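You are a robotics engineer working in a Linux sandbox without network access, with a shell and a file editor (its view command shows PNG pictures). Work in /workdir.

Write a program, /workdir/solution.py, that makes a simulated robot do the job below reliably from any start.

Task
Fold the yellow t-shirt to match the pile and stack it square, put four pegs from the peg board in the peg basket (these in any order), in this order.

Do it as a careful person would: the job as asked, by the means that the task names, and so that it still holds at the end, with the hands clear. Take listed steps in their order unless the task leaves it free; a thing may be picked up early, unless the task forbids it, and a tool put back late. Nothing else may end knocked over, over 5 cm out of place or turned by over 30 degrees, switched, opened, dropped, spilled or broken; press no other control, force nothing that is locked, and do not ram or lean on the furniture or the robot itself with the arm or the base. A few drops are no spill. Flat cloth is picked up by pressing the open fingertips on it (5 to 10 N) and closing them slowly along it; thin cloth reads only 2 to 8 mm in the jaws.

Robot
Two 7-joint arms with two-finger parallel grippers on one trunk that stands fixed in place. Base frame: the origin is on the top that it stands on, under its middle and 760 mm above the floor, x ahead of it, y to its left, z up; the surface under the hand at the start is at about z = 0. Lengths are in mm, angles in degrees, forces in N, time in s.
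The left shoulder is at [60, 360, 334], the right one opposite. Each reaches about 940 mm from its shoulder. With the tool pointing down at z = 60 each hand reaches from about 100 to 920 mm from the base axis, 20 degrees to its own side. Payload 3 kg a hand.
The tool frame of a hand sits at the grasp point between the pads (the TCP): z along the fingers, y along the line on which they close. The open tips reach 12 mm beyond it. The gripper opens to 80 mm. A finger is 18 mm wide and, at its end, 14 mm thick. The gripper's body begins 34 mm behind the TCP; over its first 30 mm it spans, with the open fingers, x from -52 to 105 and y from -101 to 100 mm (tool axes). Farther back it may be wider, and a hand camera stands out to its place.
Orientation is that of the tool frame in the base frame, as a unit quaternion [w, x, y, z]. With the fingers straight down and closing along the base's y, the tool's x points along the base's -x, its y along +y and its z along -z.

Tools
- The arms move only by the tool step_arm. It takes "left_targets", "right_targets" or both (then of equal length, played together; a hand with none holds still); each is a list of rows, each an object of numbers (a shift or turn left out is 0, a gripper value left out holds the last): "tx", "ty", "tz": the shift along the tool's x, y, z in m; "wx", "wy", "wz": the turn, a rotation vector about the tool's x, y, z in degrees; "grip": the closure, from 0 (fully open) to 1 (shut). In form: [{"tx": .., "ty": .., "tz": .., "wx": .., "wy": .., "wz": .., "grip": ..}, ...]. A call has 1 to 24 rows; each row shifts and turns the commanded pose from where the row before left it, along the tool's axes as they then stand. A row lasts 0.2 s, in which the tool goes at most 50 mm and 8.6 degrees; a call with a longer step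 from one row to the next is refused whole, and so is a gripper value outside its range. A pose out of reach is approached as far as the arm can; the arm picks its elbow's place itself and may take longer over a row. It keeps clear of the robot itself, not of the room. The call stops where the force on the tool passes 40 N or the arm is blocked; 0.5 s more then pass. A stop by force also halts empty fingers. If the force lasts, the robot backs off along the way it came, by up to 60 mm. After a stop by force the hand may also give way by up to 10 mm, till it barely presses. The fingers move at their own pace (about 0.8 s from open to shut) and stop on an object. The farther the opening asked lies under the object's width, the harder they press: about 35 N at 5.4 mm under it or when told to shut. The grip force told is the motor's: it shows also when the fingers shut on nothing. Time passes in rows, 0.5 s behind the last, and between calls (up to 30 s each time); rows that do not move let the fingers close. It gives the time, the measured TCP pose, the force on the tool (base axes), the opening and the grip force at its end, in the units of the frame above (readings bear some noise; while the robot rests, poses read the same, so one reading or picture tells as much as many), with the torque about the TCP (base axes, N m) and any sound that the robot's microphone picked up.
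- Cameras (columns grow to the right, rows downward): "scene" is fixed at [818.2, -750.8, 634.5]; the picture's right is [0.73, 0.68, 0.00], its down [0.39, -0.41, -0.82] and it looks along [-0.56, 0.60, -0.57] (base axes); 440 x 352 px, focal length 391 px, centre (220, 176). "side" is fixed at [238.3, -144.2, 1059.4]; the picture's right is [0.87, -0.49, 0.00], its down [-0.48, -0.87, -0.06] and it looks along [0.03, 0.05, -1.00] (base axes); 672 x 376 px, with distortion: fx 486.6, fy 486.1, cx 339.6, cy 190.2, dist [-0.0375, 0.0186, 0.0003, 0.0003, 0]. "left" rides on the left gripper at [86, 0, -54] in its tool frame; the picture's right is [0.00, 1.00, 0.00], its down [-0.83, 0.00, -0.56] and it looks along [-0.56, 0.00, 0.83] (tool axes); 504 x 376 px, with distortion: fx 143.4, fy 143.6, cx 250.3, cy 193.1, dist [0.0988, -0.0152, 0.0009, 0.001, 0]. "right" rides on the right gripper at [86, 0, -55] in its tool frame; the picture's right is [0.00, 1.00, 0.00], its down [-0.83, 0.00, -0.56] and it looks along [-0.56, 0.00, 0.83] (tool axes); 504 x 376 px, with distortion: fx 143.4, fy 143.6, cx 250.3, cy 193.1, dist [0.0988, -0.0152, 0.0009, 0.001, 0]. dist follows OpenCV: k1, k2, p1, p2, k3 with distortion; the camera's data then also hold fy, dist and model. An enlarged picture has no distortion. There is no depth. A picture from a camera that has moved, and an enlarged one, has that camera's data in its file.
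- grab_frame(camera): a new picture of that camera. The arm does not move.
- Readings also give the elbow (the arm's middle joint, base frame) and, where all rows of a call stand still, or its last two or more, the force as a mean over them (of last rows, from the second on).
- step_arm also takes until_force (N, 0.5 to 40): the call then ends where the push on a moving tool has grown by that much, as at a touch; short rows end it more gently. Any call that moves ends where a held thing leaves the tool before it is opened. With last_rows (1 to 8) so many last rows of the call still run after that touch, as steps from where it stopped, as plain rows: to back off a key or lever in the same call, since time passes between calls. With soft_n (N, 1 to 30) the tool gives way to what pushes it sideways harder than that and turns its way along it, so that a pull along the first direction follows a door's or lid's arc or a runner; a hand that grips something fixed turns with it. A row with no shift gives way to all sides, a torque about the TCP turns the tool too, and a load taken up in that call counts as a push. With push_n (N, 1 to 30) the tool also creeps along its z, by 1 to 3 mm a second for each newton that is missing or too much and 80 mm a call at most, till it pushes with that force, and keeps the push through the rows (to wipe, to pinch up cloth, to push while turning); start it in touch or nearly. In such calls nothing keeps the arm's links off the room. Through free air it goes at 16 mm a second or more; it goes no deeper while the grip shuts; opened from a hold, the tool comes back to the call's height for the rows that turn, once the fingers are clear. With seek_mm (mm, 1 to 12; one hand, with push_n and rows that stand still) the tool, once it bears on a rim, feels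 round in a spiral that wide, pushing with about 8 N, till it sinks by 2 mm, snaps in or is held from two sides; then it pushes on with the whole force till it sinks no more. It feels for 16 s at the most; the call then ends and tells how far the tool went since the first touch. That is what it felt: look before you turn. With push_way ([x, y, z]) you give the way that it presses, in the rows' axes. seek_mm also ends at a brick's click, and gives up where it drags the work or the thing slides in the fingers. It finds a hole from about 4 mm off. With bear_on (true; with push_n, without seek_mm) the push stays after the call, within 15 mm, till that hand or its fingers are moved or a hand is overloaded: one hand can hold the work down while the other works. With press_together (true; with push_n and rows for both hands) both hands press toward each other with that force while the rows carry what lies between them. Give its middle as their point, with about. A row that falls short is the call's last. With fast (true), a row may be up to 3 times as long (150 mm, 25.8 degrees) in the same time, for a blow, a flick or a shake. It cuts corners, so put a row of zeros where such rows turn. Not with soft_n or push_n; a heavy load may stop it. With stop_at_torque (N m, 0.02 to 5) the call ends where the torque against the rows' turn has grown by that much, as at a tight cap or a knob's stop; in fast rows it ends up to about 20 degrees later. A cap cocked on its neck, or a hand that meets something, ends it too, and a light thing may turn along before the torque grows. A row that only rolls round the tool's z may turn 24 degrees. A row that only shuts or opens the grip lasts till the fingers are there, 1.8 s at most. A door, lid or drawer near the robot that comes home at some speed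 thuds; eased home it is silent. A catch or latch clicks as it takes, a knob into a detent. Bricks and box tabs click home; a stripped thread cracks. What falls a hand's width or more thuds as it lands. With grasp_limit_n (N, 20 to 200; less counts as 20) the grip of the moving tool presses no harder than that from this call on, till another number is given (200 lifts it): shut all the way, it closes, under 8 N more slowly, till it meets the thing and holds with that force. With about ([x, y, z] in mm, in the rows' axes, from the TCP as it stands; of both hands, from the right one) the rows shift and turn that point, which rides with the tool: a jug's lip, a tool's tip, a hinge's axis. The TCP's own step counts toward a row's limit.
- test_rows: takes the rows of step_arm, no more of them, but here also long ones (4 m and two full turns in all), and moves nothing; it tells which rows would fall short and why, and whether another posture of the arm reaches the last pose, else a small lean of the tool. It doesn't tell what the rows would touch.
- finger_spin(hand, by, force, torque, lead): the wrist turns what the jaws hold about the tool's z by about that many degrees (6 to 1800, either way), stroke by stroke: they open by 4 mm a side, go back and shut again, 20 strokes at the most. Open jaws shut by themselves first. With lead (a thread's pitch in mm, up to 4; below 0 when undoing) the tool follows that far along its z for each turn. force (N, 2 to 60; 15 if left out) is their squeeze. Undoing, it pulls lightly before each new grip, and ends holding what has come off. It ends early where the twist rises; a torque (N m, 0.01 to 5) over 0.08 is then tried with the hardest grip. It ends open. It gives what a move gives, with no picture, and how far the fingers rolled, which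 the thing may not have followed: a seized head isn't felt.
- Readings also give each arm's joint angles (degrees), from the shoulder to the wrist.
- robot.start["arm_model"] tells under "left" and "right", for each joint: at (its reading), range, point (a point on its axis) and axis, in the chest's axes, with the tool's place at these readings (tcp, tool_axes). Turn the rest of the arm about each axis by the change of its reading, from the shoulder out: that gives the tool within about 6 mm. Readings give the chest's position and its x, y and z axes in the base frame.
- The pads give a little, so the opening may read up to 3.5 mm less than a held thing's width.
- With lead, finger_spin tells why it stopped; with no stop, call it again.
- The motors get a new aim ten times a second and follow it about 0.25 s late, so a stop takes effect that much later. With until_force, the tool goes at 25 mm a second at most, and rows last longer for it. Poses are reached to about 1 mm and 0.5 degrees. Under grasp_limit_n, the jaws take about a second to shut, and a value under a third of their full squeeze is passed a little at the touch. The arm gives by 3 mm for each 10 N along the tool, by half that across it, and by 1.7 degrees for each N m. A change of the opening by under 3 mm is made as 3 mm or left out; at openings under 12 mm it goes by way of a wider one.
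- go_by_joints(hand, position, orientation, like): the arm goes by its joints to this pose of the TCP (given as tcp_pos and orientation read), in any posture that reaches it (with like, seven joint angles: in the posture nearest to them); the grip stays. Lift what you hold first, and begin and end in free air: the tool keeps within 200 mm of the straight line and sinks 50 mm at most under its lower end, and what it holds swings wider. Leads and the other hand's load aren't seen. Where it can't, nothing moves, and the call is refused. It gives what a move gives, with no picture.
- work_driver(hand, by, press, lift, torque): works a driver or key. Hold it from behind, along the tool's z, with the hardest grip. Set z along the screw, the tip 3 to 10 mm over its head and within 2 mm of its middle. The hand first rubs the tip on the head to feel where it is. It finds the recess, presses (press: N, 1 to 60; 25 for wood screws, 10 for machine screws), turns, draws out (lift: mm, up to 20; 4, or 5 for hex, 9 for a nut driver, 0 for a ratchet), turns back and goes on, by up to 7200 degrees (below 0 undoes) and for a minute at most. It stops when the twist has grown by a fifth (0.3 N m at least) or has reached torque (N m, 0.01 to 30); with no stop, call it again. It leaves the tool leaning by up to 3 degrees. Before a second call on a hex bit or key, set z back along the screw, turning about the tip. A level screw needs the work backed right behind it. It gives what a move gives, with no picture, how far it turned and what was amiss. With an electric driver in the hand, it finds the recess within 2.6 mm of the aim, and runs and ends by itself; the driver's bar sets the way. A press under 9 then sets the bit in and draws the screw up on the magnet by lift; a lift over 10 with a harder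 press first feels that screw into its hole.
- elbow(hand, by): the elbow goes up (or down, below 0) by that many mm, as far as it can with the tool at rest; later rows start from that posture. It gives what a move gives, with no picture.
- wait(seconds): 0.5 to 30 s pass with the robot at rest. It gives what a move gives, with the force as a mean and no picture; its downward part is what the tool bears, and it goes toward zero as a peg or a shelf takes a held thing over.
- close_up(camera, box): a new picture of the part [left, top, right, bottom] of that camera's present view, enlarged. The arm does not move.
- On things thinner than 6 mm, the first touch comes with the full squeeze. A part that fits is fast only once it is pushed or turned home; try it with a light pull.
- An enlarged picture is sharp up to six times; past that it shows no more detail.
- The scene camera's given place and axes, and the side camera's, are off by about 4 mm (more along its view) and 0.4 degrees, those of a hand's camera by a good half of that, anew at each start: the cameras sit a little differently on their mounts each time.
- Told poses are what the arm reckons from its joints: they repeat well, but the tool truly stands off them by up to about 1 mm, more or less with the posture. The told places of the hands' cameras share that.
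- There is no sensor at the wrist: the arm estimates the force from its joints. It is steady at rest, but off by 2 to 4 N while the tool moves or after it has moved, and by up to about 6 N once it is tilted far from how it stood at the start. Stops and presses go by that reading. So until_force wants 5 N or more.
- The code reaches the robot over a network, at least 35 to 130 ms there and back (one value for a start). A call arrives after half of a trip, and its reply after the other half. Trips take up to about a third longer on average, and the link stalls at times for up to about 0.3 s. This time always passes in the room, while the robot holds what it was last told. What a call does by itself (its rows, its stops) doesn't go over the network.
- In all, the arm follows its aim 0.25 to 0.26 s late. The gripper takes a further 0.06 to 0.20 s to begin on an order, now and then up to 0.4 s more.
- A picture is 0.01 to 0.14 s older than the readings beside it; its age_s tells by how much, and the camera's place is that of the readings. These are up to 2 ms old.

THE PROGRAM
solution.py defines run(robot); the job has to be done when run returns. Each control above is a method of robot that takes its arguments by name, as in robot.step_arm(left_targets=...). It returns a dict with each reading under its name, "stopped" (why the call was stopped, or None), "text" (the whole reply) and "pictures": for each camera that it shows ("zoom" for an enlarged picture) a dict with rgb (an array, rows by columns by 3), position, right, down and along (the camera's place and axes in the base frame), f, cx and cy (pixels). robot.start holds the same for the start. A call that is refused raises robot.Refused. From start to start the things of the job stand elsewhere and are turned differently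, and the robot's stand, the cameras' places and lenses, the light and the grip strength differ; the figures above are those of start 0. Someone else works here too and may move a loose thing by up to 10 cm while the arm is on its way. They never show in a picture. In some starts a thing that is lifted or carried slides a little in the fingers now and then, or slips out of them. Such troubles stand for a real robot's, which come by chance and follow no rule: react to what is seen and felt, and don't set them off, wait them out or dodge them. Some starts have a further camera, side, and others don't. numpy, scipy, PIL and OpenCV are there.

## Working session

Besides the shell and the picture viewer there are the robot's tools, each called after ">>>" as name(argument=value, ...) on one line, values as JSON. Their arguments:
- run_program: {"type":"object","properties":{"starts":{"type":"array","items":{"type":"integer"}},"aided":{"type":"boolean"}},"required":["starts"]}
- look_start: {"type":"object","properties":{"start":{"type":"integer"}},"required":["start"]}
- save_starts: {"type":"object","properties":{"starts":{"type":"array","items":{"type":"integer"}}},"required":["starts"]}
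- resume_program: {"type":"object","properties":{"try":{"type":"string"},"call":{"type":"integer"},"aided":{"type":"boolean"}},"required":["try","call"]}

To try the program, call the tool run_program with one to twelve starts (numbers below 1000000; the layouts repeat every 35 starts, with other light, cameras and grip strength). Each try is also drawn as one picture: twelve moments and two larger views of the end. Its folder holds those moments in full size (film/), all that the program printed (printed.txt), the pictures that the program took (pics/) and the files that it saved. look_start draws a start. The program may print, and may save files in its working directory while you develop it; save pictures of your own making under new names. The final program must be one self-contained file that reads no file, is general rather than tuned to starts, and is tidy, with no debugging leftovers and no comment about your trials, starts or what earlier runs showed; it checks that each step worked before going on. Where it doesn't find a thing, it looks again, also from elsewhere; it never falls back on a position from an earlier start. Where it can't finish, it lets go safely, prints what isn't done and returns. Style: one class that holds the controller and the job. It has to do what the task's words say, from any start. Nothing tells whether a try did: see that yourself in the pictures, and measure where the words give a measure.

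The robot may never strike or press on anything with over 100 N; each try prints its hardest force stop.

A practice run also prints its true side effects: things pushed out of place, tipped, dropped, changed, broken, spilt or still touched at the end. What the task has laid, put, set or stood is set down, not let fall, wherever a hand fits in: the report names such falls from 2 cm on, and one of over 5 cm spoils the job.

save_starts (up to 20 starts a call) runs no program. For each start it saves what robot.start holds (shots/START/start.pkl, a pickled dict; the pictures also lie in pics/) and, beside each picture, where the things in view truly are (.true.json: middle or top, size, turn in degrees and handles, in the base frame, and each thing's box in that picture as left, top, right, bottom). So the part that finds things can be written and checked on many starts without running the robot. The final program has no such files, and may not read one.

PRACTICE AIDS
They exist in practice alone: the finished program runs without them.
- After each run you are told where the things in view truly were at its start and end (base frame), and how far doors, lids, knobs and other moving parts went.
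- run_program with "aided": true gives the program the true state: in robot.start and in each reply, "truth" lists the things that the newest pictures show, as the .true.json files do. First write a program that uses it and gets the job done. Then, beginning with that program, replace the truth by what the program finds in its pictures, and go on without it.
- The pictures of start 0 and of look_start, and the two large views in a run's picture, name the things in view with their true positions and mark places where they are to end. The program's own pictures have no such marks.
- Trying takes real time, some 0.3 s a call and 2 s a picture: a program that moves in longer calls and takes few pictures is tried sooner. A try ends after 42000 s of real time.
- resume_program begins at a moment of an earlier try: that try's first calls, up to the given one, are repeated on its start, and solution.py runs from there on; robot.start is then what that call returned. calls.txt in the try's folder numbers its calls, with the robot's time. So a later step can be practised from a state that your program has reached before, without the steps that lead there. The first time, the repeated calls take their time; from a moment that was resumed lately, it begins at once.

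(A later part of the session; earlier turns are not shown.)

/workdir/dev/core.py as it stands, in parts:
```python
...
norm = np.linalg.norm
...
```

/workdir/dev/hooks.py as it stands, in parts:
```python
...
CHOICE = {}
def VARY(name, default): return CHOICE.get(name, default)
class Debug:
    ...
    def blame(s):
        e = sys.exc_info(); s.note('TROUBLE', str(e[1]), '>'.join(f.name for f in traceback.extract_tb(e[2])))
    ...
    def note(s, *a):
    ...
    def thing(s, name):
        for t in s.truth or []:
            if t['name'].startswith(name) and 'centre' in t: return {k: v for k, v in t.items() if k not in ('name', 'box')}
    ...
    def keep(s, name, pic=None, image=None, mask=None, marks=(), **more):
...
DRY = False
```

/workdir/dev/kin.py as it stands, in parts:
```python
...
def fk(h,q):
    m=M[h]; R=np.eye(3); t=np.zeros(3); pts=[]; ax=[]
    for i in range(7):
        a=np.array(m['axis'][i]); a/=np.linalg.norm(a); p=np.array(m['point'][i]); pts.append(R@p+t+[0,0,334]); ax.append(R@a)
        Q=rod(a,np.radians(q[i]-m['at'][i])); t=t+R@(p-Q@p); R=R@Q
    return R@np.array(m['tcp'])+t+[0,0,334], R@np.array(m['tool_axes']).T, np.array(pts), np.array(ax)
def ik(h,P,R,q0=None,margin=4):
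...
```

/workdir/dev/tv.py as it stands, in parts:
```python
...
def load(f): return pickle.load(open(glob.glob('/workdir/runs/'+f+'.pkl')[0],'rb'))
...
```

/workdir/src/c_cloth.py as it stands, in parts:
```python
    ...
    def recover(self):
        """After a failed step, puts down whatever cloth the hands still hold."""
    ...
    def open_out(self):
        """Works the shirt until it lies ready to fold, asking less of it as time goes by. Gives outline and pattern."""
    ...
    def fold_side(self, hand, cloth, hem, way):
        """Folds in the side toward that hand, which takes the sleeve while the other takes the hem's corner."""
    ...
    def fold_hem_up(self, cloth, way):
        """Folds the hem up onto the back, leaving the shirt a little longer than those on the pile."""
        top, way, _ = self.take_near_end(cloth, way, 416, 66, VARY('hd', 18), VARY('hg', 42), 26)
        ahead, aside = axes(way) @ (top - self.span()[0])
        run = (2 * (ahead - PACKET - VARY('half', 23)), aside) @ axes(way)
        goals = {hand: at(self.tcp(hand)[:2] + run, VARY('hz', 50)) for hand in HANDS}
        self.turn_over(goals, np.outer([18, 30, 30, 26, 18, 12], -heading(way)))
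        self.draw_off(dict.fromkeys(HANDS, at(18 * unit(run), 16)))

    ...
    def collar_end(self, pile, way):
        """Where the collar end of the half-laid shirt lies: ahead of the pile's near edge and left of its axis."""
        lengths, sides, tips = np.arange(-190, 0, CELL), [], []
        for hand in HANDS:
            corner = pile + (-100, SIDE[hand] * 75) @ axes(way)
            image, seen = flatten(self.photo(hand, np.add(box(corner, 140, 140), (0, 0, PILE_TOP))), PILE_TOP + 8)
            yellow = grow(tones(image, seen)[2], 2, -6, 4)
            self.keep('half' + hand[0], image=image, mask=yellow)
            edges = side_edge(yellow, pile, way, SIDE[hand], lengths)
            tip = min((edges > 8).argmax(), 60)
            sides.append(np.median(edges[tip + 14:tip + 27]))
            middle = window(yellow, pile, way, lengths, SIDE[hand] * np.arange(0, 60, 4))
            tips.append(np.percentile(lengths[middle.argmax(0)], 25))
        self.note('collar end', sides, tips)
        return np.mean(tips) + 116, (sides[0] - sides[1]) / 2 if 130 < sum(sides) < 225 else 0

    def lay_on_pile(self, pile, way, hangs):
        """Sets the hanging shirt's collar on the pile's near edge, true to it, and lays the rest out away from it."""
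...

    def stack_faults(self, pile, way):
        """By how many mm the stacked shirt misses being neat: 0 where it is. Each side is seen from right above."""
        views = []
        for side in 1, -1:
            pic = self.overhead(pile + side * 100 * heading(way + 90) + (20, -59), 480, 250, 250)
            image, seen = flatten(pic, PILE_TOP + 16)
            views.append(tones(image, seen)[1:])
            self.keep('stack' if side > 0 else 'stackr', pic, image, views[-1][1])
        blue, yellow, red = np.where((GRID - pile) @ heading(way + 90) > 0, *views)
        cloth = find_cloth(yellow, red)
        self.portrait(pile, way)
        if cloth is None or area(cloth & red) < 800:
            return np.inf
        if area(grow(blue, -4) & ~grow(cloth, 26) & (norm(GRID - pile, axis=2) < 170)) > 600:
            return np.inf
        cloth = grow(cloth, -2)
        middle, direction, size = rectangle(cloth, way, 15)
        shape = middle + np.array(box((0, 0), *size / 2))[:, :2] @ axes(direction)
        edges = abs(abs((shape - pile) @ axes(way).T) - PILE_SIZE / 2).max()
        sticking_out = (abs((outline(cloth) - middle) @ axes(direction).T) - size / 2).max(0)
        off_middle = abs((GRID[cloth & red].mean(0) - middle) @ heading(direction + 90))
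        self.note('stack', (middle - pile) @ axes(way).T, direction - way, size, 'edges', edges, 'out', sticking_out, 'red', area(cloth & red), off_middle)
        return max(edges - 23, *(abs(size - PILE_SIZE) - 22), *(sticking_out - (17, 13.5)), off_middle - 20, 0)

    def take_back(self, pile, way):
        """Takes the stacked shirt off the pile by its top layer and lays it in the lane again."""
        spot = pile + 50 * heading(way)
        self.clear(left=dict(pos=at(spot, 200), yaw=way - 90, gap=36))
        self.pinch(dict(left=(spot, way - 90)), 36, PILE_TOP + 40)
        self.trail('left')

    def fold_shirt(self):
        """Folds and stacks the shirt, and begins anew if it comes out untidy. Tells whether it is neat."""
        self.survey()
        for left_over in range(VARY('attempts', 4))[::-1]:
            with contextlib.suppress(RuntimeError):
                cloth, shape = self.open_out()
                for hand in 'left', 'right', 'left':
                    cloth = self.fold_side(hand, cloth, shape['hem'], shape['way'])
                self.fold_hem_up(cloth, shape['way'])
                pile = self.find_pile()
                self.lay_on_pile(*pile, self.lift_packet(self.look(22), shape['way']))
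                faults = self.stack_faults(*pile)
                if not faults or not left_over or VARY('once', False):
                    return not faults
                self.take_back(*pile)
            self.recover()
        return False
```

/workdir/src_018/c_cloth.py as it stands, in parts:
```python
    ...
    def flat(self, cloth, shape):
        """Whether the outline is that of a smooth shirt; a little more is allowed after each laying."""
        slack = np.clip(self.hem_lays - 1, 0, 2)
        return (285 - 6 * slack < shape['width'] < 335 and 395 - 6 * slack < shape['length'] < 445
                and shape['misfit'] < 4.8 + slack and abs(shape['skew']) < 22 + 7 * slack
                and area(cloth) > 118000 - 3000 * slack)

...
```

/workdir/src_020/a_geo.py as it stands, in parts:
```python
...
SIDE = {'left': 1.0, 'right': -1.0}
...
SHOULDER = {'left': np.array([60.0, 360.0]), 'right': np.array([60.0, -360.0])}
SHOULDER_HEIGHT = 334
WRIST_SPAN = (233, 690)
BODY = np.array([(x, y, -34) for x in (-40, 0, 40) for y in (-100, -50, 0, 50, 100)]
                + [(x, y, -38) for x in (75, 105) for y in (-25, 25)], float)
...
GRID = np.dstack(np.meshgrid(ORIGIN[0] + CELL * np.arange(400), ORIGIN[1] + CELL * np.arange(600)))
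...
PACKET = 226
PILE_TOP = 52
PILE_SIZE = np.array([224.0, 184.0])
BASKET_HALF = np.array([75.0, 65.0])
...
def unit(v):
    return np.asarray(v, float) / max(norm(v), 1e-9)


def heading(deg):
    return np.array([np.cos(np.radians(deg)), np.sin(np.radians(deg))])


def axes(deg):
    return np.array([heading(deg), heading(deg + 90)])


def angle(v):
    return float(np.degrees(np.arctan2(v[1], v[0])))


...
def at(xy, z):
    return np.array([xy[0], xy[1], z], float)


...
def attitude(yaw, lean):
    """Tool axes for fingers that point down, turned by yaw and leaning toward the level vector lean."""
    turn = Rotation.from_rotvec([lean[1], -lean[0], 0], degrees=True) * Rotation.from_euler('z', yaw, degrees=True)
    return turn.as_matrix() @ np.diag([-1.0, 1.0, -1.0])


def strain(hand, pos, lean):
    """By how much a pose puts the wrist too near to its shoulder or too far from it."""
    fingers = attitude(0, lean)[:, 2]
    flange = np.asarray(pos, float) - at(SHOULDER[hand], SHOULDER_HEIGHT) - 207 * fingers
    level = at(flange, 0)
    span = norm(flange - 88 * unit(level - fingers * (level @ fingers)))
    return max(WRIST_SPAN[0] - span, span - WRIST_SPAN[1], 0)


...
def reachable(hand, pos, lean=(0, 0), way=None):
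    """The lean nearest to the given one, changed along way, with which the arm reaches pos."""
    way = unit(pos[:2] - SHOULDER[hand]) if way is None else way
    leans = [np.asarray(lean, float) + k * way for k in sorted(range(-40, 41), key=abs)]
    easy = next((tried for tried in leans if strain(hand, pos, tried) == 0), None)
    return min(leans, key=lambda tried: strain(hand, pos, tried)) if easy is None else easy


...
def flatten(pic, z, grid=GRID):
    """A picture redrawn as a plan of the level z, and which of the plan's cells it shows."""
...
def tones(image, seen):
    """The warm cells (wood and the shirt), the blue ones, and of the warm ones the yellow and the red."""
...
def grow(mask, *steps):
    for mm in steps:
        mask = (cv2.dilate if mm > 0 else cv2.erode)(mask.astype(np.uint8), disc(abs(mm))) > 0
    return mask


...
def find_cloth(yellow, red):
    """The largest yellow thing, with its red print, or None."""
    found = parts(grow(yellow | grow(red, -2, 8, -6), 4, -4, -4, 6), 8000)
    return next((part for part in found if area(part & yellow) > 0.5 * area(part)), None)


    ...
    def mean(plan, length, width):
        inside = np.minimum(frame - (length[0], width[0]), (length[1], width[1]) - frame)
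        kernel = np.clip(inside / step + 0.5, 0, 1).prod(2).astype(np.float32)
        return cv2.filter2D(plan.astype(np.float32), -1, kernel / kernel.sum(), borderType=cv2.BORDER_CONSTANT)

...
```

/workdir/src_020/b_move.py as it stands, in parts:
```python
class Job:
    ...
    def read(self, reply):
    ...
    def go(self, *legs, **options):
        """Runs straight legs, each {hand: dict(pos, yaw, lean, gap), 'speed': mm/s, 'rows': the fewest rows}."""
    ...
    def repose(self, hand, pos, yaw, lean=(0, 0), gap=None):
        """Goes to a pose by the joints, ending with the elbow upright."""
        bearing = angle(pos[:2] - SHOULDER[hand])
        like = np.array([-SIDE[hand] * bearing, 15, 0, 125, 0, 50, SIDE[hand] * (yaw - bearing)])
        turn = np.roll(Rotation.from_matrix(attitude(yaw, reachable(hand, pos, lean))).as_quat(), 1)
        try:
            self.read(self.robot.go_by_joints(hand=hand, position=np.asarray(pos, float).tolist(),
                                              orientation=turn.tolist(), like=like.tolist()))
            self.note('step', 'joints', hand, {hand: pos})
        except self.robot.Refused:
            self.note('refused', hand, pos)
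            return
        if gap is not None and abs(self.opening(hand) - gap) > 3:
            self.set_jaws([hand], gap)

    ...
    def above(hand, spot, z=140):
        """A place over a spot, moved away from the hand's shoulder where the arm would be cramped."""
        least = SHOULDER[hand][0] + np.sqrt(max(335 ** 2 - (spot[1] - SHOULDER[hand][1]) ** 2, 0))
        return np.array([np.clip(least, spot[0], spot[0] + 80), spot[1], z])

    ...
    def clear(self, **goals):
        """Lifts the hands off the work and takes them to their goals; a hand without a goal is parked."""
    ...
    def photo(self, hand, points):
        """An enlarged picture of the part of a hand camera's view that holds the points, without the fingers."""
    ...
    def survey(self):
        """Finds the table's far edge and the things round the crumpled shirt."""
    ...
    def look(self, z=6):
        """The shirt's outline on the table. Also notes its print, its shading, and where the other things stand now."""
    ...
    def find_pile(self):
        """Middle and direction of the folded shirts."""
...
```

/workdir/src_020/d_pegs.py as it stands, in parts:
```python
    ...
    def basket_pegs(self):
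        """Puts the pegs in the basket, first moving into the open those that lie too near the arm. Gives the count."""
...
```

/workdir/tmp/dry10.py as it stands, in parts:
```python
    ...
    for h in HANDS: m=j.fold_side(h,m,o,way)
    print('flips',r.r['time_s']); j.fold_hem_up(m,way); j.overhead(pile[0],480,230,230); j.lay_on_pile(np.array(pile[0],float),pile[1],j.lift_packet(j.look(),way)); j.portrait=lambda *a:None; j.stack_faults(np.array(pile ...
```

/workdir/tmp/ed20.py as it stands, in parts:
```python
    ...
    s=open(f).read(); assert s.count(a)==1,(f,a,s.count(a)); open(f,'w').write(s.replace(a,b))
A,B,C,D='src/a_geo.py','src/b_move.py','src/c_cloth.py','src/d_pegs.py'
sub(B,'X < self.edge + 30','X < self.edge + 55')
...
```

View /workdir/tmp/o.jpg

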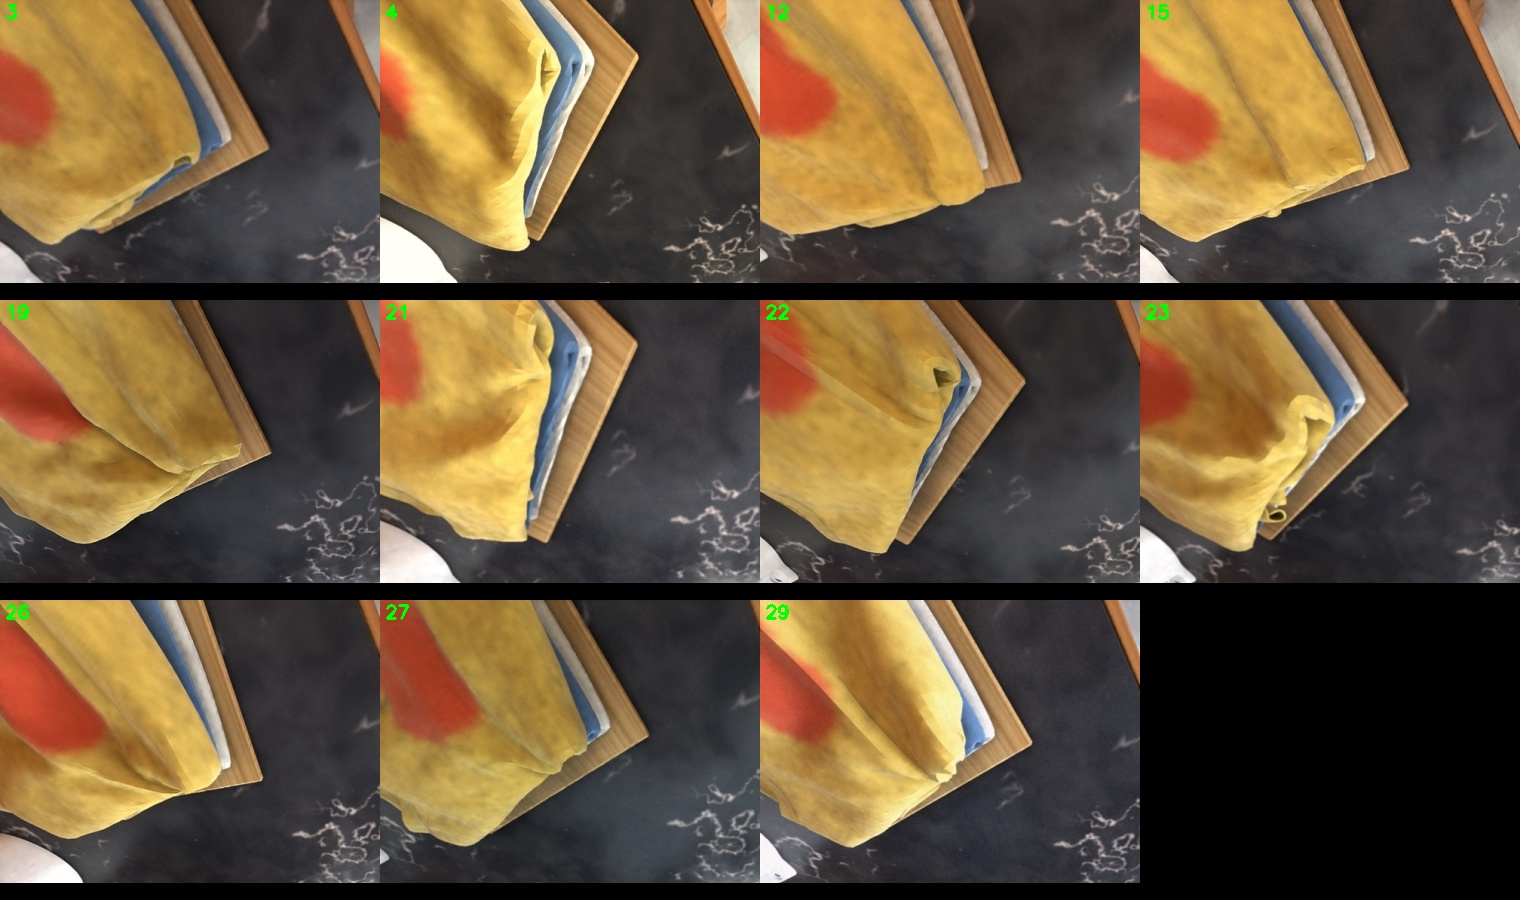

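```bash
cd /workdir; cat tmp/st.py; cat > tmp/t45.py <<'E'
import glob,pickle,numpy as np,re,sys
exec(open('/workdir/src/a_geo.py').read())
R=[]
for r in sorted(glob.glob(f'runs/{sys.argv[1]}_start*')):
    for f in sorted(glob.glob(r+'/*_stack.pkl')):
        d=pickle.load(open(f,'rb')); P=pickle.load(open(sorted(glob.glob(r+'/*_pile.pkl'))[-1],'rb'))
        b=[t for t in P['truth'] if t['name'].startswith('folded blue')][0]; c=np.array(b['centre'][:2]); way=b['yaw']-90
        out=[]
        for z in 48,78:
            im,seen=flatten(d['pic'],z); w,bl,y,rd=tones(im,seen); m=grow(find_cloth(y,rd),-2)
            v,u=axes(way)@(GRID[m]-c).T
            out+=[v.min(),np.percentile(v,2)-4] if z==48 else [v.max(),np.percentile(v,98)+4]
        t=[t for t in d['truth'] if t['name'].startswith('yellow')][0]
        print(f[5:-4],np.round(out),'hull',round(out[2]-out[0]),'pct',round(out[3]-out[1]),'centre',np.round((np.array(t['centre'][:2])-c)@axes(way).T),t['top_z']); R.append(out)
print(np.mean(R,0).round(),np.std(R,0).round())
E
python3 tmp/t45.py 020
```

```text
# stack plans in the pile's own frame, with the true pile outline
import sys,glob,pickle,numpy as np,cv2
exec(open('/workdir/src/a_geo.py').read())
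run=sys.argv[1]; ims=[]; S=float(sys.argv[2])
for s in sys.argv[3:]:
  for f in sorted(glob.glob(f'runs/{run}_start{s}/*_stack.pkl')):
    d=pickle.load(open(f,'rb')); T={t['name'][:11]:t for t in d['truth'] or []}
    b=T.get('folded blue'); c,w=(np.array(b['centre'][:2]),wrap(b['yaw']-90,0,180)) if b else d['pile']
    g=c+patch((0,0),160,1/S)@axes(w); im=np.ascontiguousarray(flatten(d['pic'],66,g)[0].astype(np.uint8)[:,:,::-1])
    px=lambda p:tuple(int(x) for x in (np.array(p)+160)*S)
    cv2.rectangle(im,px((-114.5,-94.5)),px((114.5,94.5)),(255,255,255),1)
    y=T.get('yellow t-sh')
    if y:
        F=lambda p:(np.array(p[:2])-c)@axes(w).T
        for p,k in zip(y['own_corners']+[y['neck']],[(0,0,255),(0,0,255),(0,255,0),(0,255,0),(255,255,255)]): cv2.circle(im,px(F(p)),3,k,-1)
        cv2.polylines(im,[np.array([px(F(p)) for p in y['corners']])],True,(255,0,255),1)
        print(s,'hem',[[*F(p).round().astype(int).tolist(),int(p[2])] for p in y['own_corners'][:2]],'neck',F(y['neck']).round(),y['neck'][2],'corners',[[*F(p).round().astype(int).tolist(),int(p[2])] for p in y['corners']],'top',y['top_z'])
    im=np.ascontiguousarray(im[::-1]); cv2.putText(im,s+' '+f[-12:-10],(4,16),0,.55,(0,255,0),1); ims.append(im)
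while len(ims)%4: ims.append(np.zeros_like(ims[0]))
cv2.imwrite('tmp/o.jpg',np.vstack([np.hstack(ims[i:i+4]) for i in range(0,len(ims),4)]))
020_start12/17_stack [-121. -116.  122.  115.] hull 243 pct 231 centre [13. -1.] 97.0
020_start15/16_stack [-141. -125.  119.  113.] hull 260 pct 238 centre [ 7. -3.] 99.0
020_start15/20_stack [-141. -125.  121.  117.] hull 262 pct 242 centre [ 7. -3.] 86.0
020_start19/18_stack [-131. -120.  120.  116.] hull 252 pct 237 centre [18. -5.] 101.0
020_start21/19_stack [-119. -109.  116.  114.] hull 236 pct 223 centre [12. -1.] 92.0
020_start22/18_stack [-124. -110.  122.  117.] hull 246 pct 226 centre [21. -3.] 100.0
020_start23/17_stack [-123. -119.  105.  101.] hull 229 pct 220 centre [ 2. -3.] 97.0
020_start23/21_stack [-123. -119.  108.  105.] hull 231 pct 224 centre [ 3. -3.] 94.0
020_start26/19_stack [-131. -120.  114.  108.] hull 245 pct 229 centre [10. -4.] 98.0
020_start27/18_stack [-126. -116.  129.  121.] hull 255 pct 236 centre [19. -4.] 100.0
020_start29/20_stack [-119. -113.  122.  117.] hull 241 pct 230 centre [13. -2.] 97.0
020_start3/15_stack [-129. -121.  109.  106.] hull 238 pct 227 centre [4. 2.] 93.0
020_start3/19_stack [-129. -121.  114.  110.] hull 242 pct 231 centre [5. 2.] 92.0
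020_start4/24_stack [-133. -126.  116.  108.] hull 249 pct 234 centre [-2.  4.] 91.0
[-128. -119.  117.  112.] [7. 5. 6. 6.]
```

```bash
cd /workdir; python3 - <<'E'
def sub(f, a, b):
    s=open(f).read(); assert s.count(a)==1,(f,a,s.count(a)); open(f,'w').write(s.replace(a,b))
A,B,C,D='src/a_geo.py','src/b_move.py','src/c_cloth.py','src/d_pegs.py'
sub(A,'''def strain(hand, pos, lean):
    """By how much a pose puts the wrist too near to its shoulder or too far from it."""
    fingers = attitude(0, lean)[:, 2]
    flange = np.asarray(pos, float) - at(SHOULDER[hand], SHOULDER_HEIGHT) - 207 * fingers
    level = at(flange, 0)
    span = norm(flange - 88 * unit(level - fingers * (level @ fingers)))
    return max(WRIST_SPAN[0] - span, span - WRIST_SPAN[1], 0)
''','''def wrist(hand, pos, lean):
    """Where a pose puts the wrist, reckoned from its shoulder."""
    fingers = attitude(0, lean)[:, 2]
    flange = np.asarray(pos, float) - at(SHOULDER[hand], SHOULDER_HEIGHT) - 207 * fingers
    level = at(flange, 0)
    return flange - 88 * unit(level - fingers * (level @ fingers))


def strain(hand, pos, lean):
    """By how much a pose puts the wrist too near to its shoulder or too far from it."""
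    span = norm(wrist(hand, pos, lean))
    return max(WRIST_SPAN[0] - span, span - WRIST_SPAN[1], 0)


def upright(hand, pos, yaw, lean):
    """Roughly the joint angles for a pose, with the elbow above the line from the shoulder to the wrist."""
    reach = wrist(hand, pos, lean)
    span, bearing = np.clip(norm(reach), *WRIST_SPAN), angle(reach)
    at_shoulder, at_elbow = (np.degrees(np.arccos((UPPER_ARM ** 2 + side ** 2 - across ** 2) / (2 * UPPER_ARM * side)))
                             for side, across in ((span, FOREARM), (FOREARM, span)))
    lift, bend = 75.4 - angle((norm(reach[:2]), reach[2])) - at_shoulder, 206.7 - at_elbow
    pitch = 180 - lift - bend - lean @ heading(bearing)
    return [-SIDE[hand] * bearing, lift, 0, bend, 0, pitch, SIDE[hand] * (yaw - bearing)]
''')
sub(A,"WRIST_SPAN = (233, 690)\n","UPPER_ARM, FOREARM = 327, 393\nWRIST_SPAN = (233, 690)\n")
sub(B,'''        bearing = angle(pos[:2] - SHOULDER[hand])
        like = np.array([-SIDE[hand] * bearing, 15, 0, 125, 0, 50, SIDE[hand] * (yaw - bearing)])
        turn = np.roll(Rotation.from_matrix(attitude(yaw, reachable(hand, pos, lean))).as_quat(), 1)
''','''        lean = reachable(hand, pos, lean)
        like = np.array(upright(hand, pos, yaw, lean))
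        turn = np.roll(Rotation.from_matrix(attitude(yaw, lean)).as_quat(), 1)
''')
E
cat > tmp/t46.py <<'E'
import sys; sys.path.insert(0,'/workdir/dev')
from kin import fk,ik
exec(open('/workdir/src/a_geo.py').read())
for h,p,y,l in [('right',(254,-97,140),83,(0,0)),('left',(340,-70,560),-90,(0,15)),('right',(400,-400,340),80,(0,0)),('left',(190,34,140),-97,(0,0)),('left',(370,380,140),0,(0,0)),('right',(500,-300,330),90,(0,-20)),('left',(300,330,480),-90,(0,15)),('left',(300,-330,135),-60,(10,-25))]:
    p=np.array(p,float); l=reachable(h,p,l); q=np.array(upright(h,p,y,l)); P,R,_,_=fk(h,q)
    q2,e=ik(h,p,attitude(y,l),q)
    print(h,p,l.round(),q.round(),(P-p).round(),np.degrees(Rotation.from_matrix(R.T@attitude(y,l)).magnitude()).round(),q2.round(),round(e))
E
python3 tmp/t46.py; grep -h -B1 -A0 " joints " runs/020_start*/log.txt | grep joints | grep -o 'joints.*' | awk '{print $2,$NF}' | sort | uniq -c | sort -k1nr | head -50 | tr '\n' ';'
```

```text
right [254. -97. 140.] [0. 0.] [ 54. -14.   0. 169.   0.  25. -29.] [ 0.  0. -0.] 0.0 [ 54. -14.   0. 169.   0.  25. -29.] 0
left [340. -70. 560.] [ 0. 15.] [ 60.   4.   0.  78.   0. 111. -30.] [-26. -14.  -2.] 7.0 [ 60.   4.  -0.  78.  -8. 111. -32.] 0
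right [ 400. -400.  340.] [0. 0.] [ -7. -38.   0. 153.   0.  65. -87.] [ 0. -0.  0.] 0.0 [ -7. -38.   0. 153.   0.  65. -87.] 0
left [190.  34. 140.] [0. 0.] [ 68. -10.   0. 165.   0.  25. -29.] [ 0. -0. -0.] 0.0 [ 68. -10.   0. 165.   0.  25. -29.] 0
left [370. 380. 140.] [-3. -0.] [ -4. -16.   0. 170.   0.  29.  -4.] [ 0.  0. -0.] 0.0 [ -4. -16.   0. 170.   0.  29.  -4.] 0
right [ 500. -300.  330.] [  0. -20.] [ 17. -15.   0. 136.   0.  65. -73.] [-21.  68. -12.] 19.0 [ 12. -15.   2. 135. -21.  66. -66.] 0
left [300. 330. 480.] [ 0. 15.] [ 20. -55.   0. 142.   0.  98. -70.] [-18. -50.  -7.] 14.0 [ 17. -55.   1. 142. -13.  98. -73.] 0
left [ 300. -330.  135.] [ 10. -25.] [ 71.  38.   0. 105.   0.  11.  11.] [-3. -1. -0.] 1.0 [ 73.  38.  -2. 105.  -1.  11.  12.] 0
      9 right j-37/0;      4 right j-37/-1;      2 left j-15/36;      2 left j-15/40;      2 left j-41/0;      2 left j5/1;      2 right j-16/42;      1 left j-12/27;      1 left j-15/-35;      1 left j-6/11;      1 left j-9/20;      1 left j0/136;      1 left j1/138;      1 left j1/164;      1 left j1/8;      1 left j2/164;      1 left j4/6;      1 left j5/-2;      1 left j5/0;      1 left j5/3;      1 left j8/0;      1 left j8/8;      1 right j-1/11;      1 right j-1/3;      1 right j-1/6;      1 right j-10/37;      1 right j-13/34;      1 right j-14/-38;      1 right j-15/-37;      1 right j-15/36;      1 right j-15/39;      1 right j-15/40;      1 right j-38/-1;      1 right j-38/0;      1 right j0/10;      1 right j1/30;      1 right j2/7;      1 right j3/6;      1 right j6/2;
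```

```bash
cd /workdir; python3 - <<'E'
def sub(f, a, b):
    s=open(f).read(); assert s.count(a)==1,(f,a,s.count(a)); open(f,'w').write(s.replace(a,b))
A,B,C,D='src/a_geo.py','src/b_move.py','src/c_cloth.py','src/d_pegs.py'
sub(C,'''    def stack_faults(self, pile, way):
        """By how many mm the stacked shirt misses being neat: 0 where it is. Each side is seen from right above."""''',
'''    def smooth_down(self, pile, way, z=VARY('stroke', 94)):
        """Strokes the stacked shirt toward its fold with the open fingertips, to lay the fold flat."""
        def over(ahead, height, speed):
            return dict(left=dict(pos=at(pile + ahead * heading(way), height), yaw=way, gap=80), speed=speed)

        self.clear(left=over(25, 160, 0)['left'])
        self.go(over(25, z, 120), over(115, z - 4, 70), over(130, 170, 200))

    def stack_faults(self, pile, way):
        """By how many mm the stacked shirt misses being neat, below 0 if it is. Each side is seen from right above."""''')
sub(C,"max(edges - 23, *(abs(size - PILE_SIZE) - 22), *(sticking_out - (17, 13.5)), off_middle - 20, 0)",
      "max(edges - 25, *(abs(size - PILE_SIZE) - 25), *(sticking_out - (18, 15)), off_middle - 22)")
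s=open(C).read(); i=s.index("    def fold_shirt(self):")
open(C,'w').write(s[:i]+'''    def insist(self, step, z, way):
        """Does a step on the cloth as it is seen at that height; after a failure it lets go and tries once more."""
        try:
            return step(self.look(z), way)
        except RuntimeError:
            self.blame()
            self.recover()
            return step(self.look(z), way)

    def fold_shirt(self):
        """Folds and stacks the shirt, and begins anew unless it is neat with some margin. Tells whether it is neat."""
        self.survey()
        for margin in VARY('margins', MARGINS):
            with contextlib.suppress(RuntimeError):
                cloth, shape = self.open_out()
                for hand in 'left', 'right', 'left':
                    cloth = self.fold_side(hand, cloth, shape['hem'], shape['way'])
                self.insist(self.fold_hem_up, 12, shape['way'])
                pile = self.find_pile()
                self.lay_on_pile(*pile, self.insist(self.lift_packet, 22, shape['way']))
                faults = self.stack_faults(*pile)
                if margin is None or faults <= -margin:
                    return faults <= 0
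                self.take_back(*pile)
            self.recover()
        return False
''')
sub(A,"PILE_TOP = 52\n","MARGINS = (4, 2, 0, None)\nPILE_TOP = 52\n")
sub(C,"VARY('half', 23)","VARY('half', 15)")
sub(C,"np.mean(tips) + 116","np.mean(tips) + 114")
sub(C,"def smooth_down(self, pile, way, z=VARY('stroke', 94)):","def smooth_down(self, pile, way, z=94):")
E
cat > dev/v21.py <<'E'
def variant(st):
    return dict(margins=(None,),looks=11,size=36,out=30,zs=[(100,88),(94,82),(88,76)][(st or 0)%3])
def main(j):
    f=j.find_pile; P=[]
    j.find_pile=lambda: P.append(f()) or P[-1]
    def portrait(pile,way):
        j.note('TRUE', j.thing('yellow'))
        if not DRY: j.keep('oblique', j.photo('left', [at(pile+[x, y], z) for x in (-130, 130) for y in (-130, 130) for z in (0, 90)]))
    j.portrait=portrait
    try:
        r=j.fold_shirt(); j.note('RESULT', r)
        for z in CHOICE['zs']:
            if P and time.time()-j.t0<6000:
                j.smooth_down(*P[-1],z); j.note('RESULT2',z,j.stack_faults(*P[-1]))
    except RuntimeError: j.blame()
    if time.time()-j.t0<5200: print('pegs',j.basket_pegs())
    j.clear()
E
python3 build.py dev dev/v21.py; sed -i 's/j.portrait=lambda \*a:None; j.stack_faults/j.portrait=lambda *a:None; j.smooth_down(np.array(pile[0],float),pile[1]); j.stack_faults/' tmp/dry10.py; rm -f tmp/dry/log.txt; python3 tmp/dry10.py 2>&1 | grep -v -E "^(lay|turn|spread)" | cut -c1-150; grep -B2 -A2 -E "smooth_down|TROUBLE" tmp/dry/log.txt | cut -c1-200 | head -30
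```

```text
1466 lines
== 9 572.0 (np.float64(-168.0), np.float64(244.0))
JOINTS fold_side>look>overhead>clear>repose>go_by_joints left [340.  28. 560.] [ 54. -12.   1.  97.  -9. 107. -37.] 0
flips 122.59999999999995
CLOSE lay_on_pile 24 arms L2 R3 [array([415., 433., 107.]), array([372., 296., 107.])]
CLOSE lay_on_pile 20 arms L2 R3 [array([361., 450., 294.]), array([318., 312., 293.])]
stack 183.79999999999998
back 200.09999999999994
== 1 624.0 (np.float64(-300.0), np.float64(184.0))
JOINTS fold_side>look>overhead>clear>repose>go_by_joints left [340. -68. 560.] [ 60.   4.  -0.  78.  -8. 111. -32.] 0
flips 120.39999999999998
stack 182.0
back 198.69999999999996
== 26 624.0 (np.float64(-190.0), np.float64(250.0))
JOINTS fold_side>look>overhead>clear>repose>go_by_joints left [340.  21. 560.] [ 54. -11.   0.  95.  -9. 108. -37.] 0
flips 120.14999999999998
CLOSE lay_on_pile 13 arms L2 R3 [array([303., 519., 318.]), array([244., 387., 318.])]
CLOSE lay_on_pile 18 arms L2 R3 [array([495., 433., 107.]), array([437., 302., 107.])]
CLOSE lay_on_pile>set_jaws 19 arms L2 R3 [array([508., 428.,  94.]), array([449., 296.,  94.])]
CLOSE lay_on_pile 14 arms L2 R3 [array([442., 457., 296.]), array([383., 325., 296.])]
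stack 180.95000000000002
back 197.45
== 4 570.0 (np.float64(-240.0), np.float64(252.0))
JOINTS fold_side>look>overhead>clear>repose>go_by_joints right [ 400. -400.  340.] [ -7. -38.   0. 153.   0.  65. -87.] 0
JOINTS fold_side>look>overhead>clear>repose>go_by_joints left [340.  -3. 560.] [ 56.  -7.   0.  91.  -9. 108. -35.] 0
flips 121.74999999999994
stack 182.34999999999997
back 198.64999999999992
== 19 624.0 (np.float64(-280.0), np.float64(146.0))
JOINTS fold_side>look>overhead>clear>repose>go_by_joints left [340. -75. 560.] [ 61.   5.  -0.  77.  -8. 111. -31.] 0
flips 121.64999999999996
stack 183.45
back 200.34999999999994
[   4|174.6] lay_on_pile 5 L 361 450 294 (-0 -0 -0) F 0 0 0 w22.0 g0 j-41/-2 R 318 312 293 (0 -0 0) F 0 0 0 w22.0 g0 j33/-1
[   4|177.6] clear 12 L 344 380 160 (-0 0 -0) F 0 0 0 w80.0 g0 j-24/17 R 400 -400 340 (-0 -0 -0) F 0 0 0 w40.0 g0 j-40/-20
[   4|180.9] smooth_down 13 L 444 349 170 (-0 0 -0) F 0 0 0 w80.0 g0 j-10/1
[   4|182.5] clear 5 L 349 414 480 (-0 -0 0) F 0 0 0 w40.0 g0 j-49/-5 R 400 -400 340 (-0 -0 -0) F 0 0 0 w40.0 g0 j-38/-8
[   4|183.8] clear 3 L 291 222 480 (0 0 -0) F 0 0 0 w40.0 g0 j-49/15 R 400 -400 340 (-0 -0 -0) F 0 0 0 w40.0 g0 j-38/-4
--
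[   7|172.8] lay_on_pile 5 L 377 453 296 (0 0 0) F 0 0 0 w22.0 g0 j-38/-2 R 355 311 296 (-0 -0 0) F 0 0 0 w22.0 g0 j36/-1
[   7|175.8] clear 12 L 372 381 160 (-0 0 0) F 0 0 0 w80.0 g0 j-21/17 R 400 -400 340 (-0 -0 0) F 0 0 0 w40.0 g0 j-39/-17
[   7|179.1] smooth_down 13 L 475 365 170 (-0 -0 -0) F 0 0 0 w80.0 g0 j-6/1
[   7|180.8] clear 5 L 363 415 480 (0 0 0) F 0 0 0 w40.0 g0 j-47/-5 R 400 -400 340 (-0 -0 0) F 0 0 0 w40.0 g0 j-38/-6
[   7|182.0] clear 3 L 331 217 480 (0 -0 -0) F 0 0 0 w40.0 g0 j-42/14 R 400 -400 340 (-0 0 -0) F 0 0 0 w40.0 g0 j-38/-3
--
[  10|172.0] lay_on_pile 5 L 442 457 296 (0 -0 0) F 0 0 0 w22.0 g0 j-24/-2 R 383 325 296 (-0 0 -0) F 0 0 0 w22.0 g0 j42/-1
[  10|175.0] clear 12 L 418 389 160 (0 -0 0) F 0 0 0 w80.0 g0 j-13/12 R 400 -400 340 (-0 -0 -0) F 0 0 0 w40.0 g0 j-40/-17
[  10|178.3] smooth_down 13 L 514 346 170 (0 -0 -0) F 0 0 0 w80.0 g0 j0/1
[  10|179.7] clear 4 L 436 421 480 (0 -0 0) F 0 0 0 w40.0 g0 j-33/-4 R 400 -400 340 (-0 -0 0) F 0 0 0 w40.0 g0 j-38/-8
[  10|181.0] clear 3 L 354 239 480 (-0 -0 0) F 0 0 0 w40.0 g0 j-40/12 R 400 -400 340 (-0 -0 -0) F 0 0 0 w40.0 g0 j-38/-4
--
[  13|172.5] lay_on_pile 5 L 349 415 295 (-0 0 0) F 0 0 0 w22.0 g0 j-46/2 R 423 291 296 (-0 0 0) F 0 0 0 w22.0 g0 j40/-1
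[  13|175.6] clear 12 L 390 356 160 (0 0 -0) F 0 0 0 w80.0 g0 j-19/18 R 400 -400 340 (0 -0 -0) F 0 0 0 w40.0 g0 j-38/-9
[  13|178.8] smooth_down 13 L 480 410 170 (0 0 -0) F 0 0 0 w80.0 g0 j-4/0
[  13|181.1] clear 8 L 317 360 480 (-0 -0 -0) F 0 0 0 w40.0 g0 j-54/-3 R 400 -400 340 (0 -0 -0) F 0 0 0 w40.0 g0 j-38/-2
[  13|182.3] clear 3 L 421 188 480 (-0 0 -0) F 0 0 0 w40.0 g0 j-24/9 R 400 -400 340 (-0 -0 -0) F 0 0 0 w40.0 g0 j-38/-1
--
[  16|173.8] lay_on_pile 5 L 375 452 296 (0 0 -0) F 0 0 0 w22.0 g0 j-38/0 R 418 314 296 (-0 0 0) F 0 0 0 w22.0 g0 j43/-1
[  16|176.9] clear 12 L 402 384 160 (-0 -0 -0) F 0 0 0 w80.0 g0 j-16/16 R 400 -400 340 (0 0 -0) F 0 0 0 w40.0 g0 j-39/-11
[  16|180.1] smooth_down 13 L 502 415 170 (0 0 -0) F 0 0 0 w80.0 g0 j-1/0
[  16|182.2] clear 7 L 349 404 480 (-0 -0 -0) F 0 0 0 w40.0 g0 j-49/-4 R 400 -400 340 (0 0 -0) F 0 0 0 w40.0 g0 j-38/-3
[  16|183.4] clear 3 L 407 212 480 (0 0 0) F 0 0 0 w40.0 g0 j-29/12 R 400 -400 340 (0 0 -0) F 0 0 0 w40.0 g0 j-38/-1
```

```bash
cd /workdir; rm -rf src_021; cp -r src src_021
```

```text
(no output)
```

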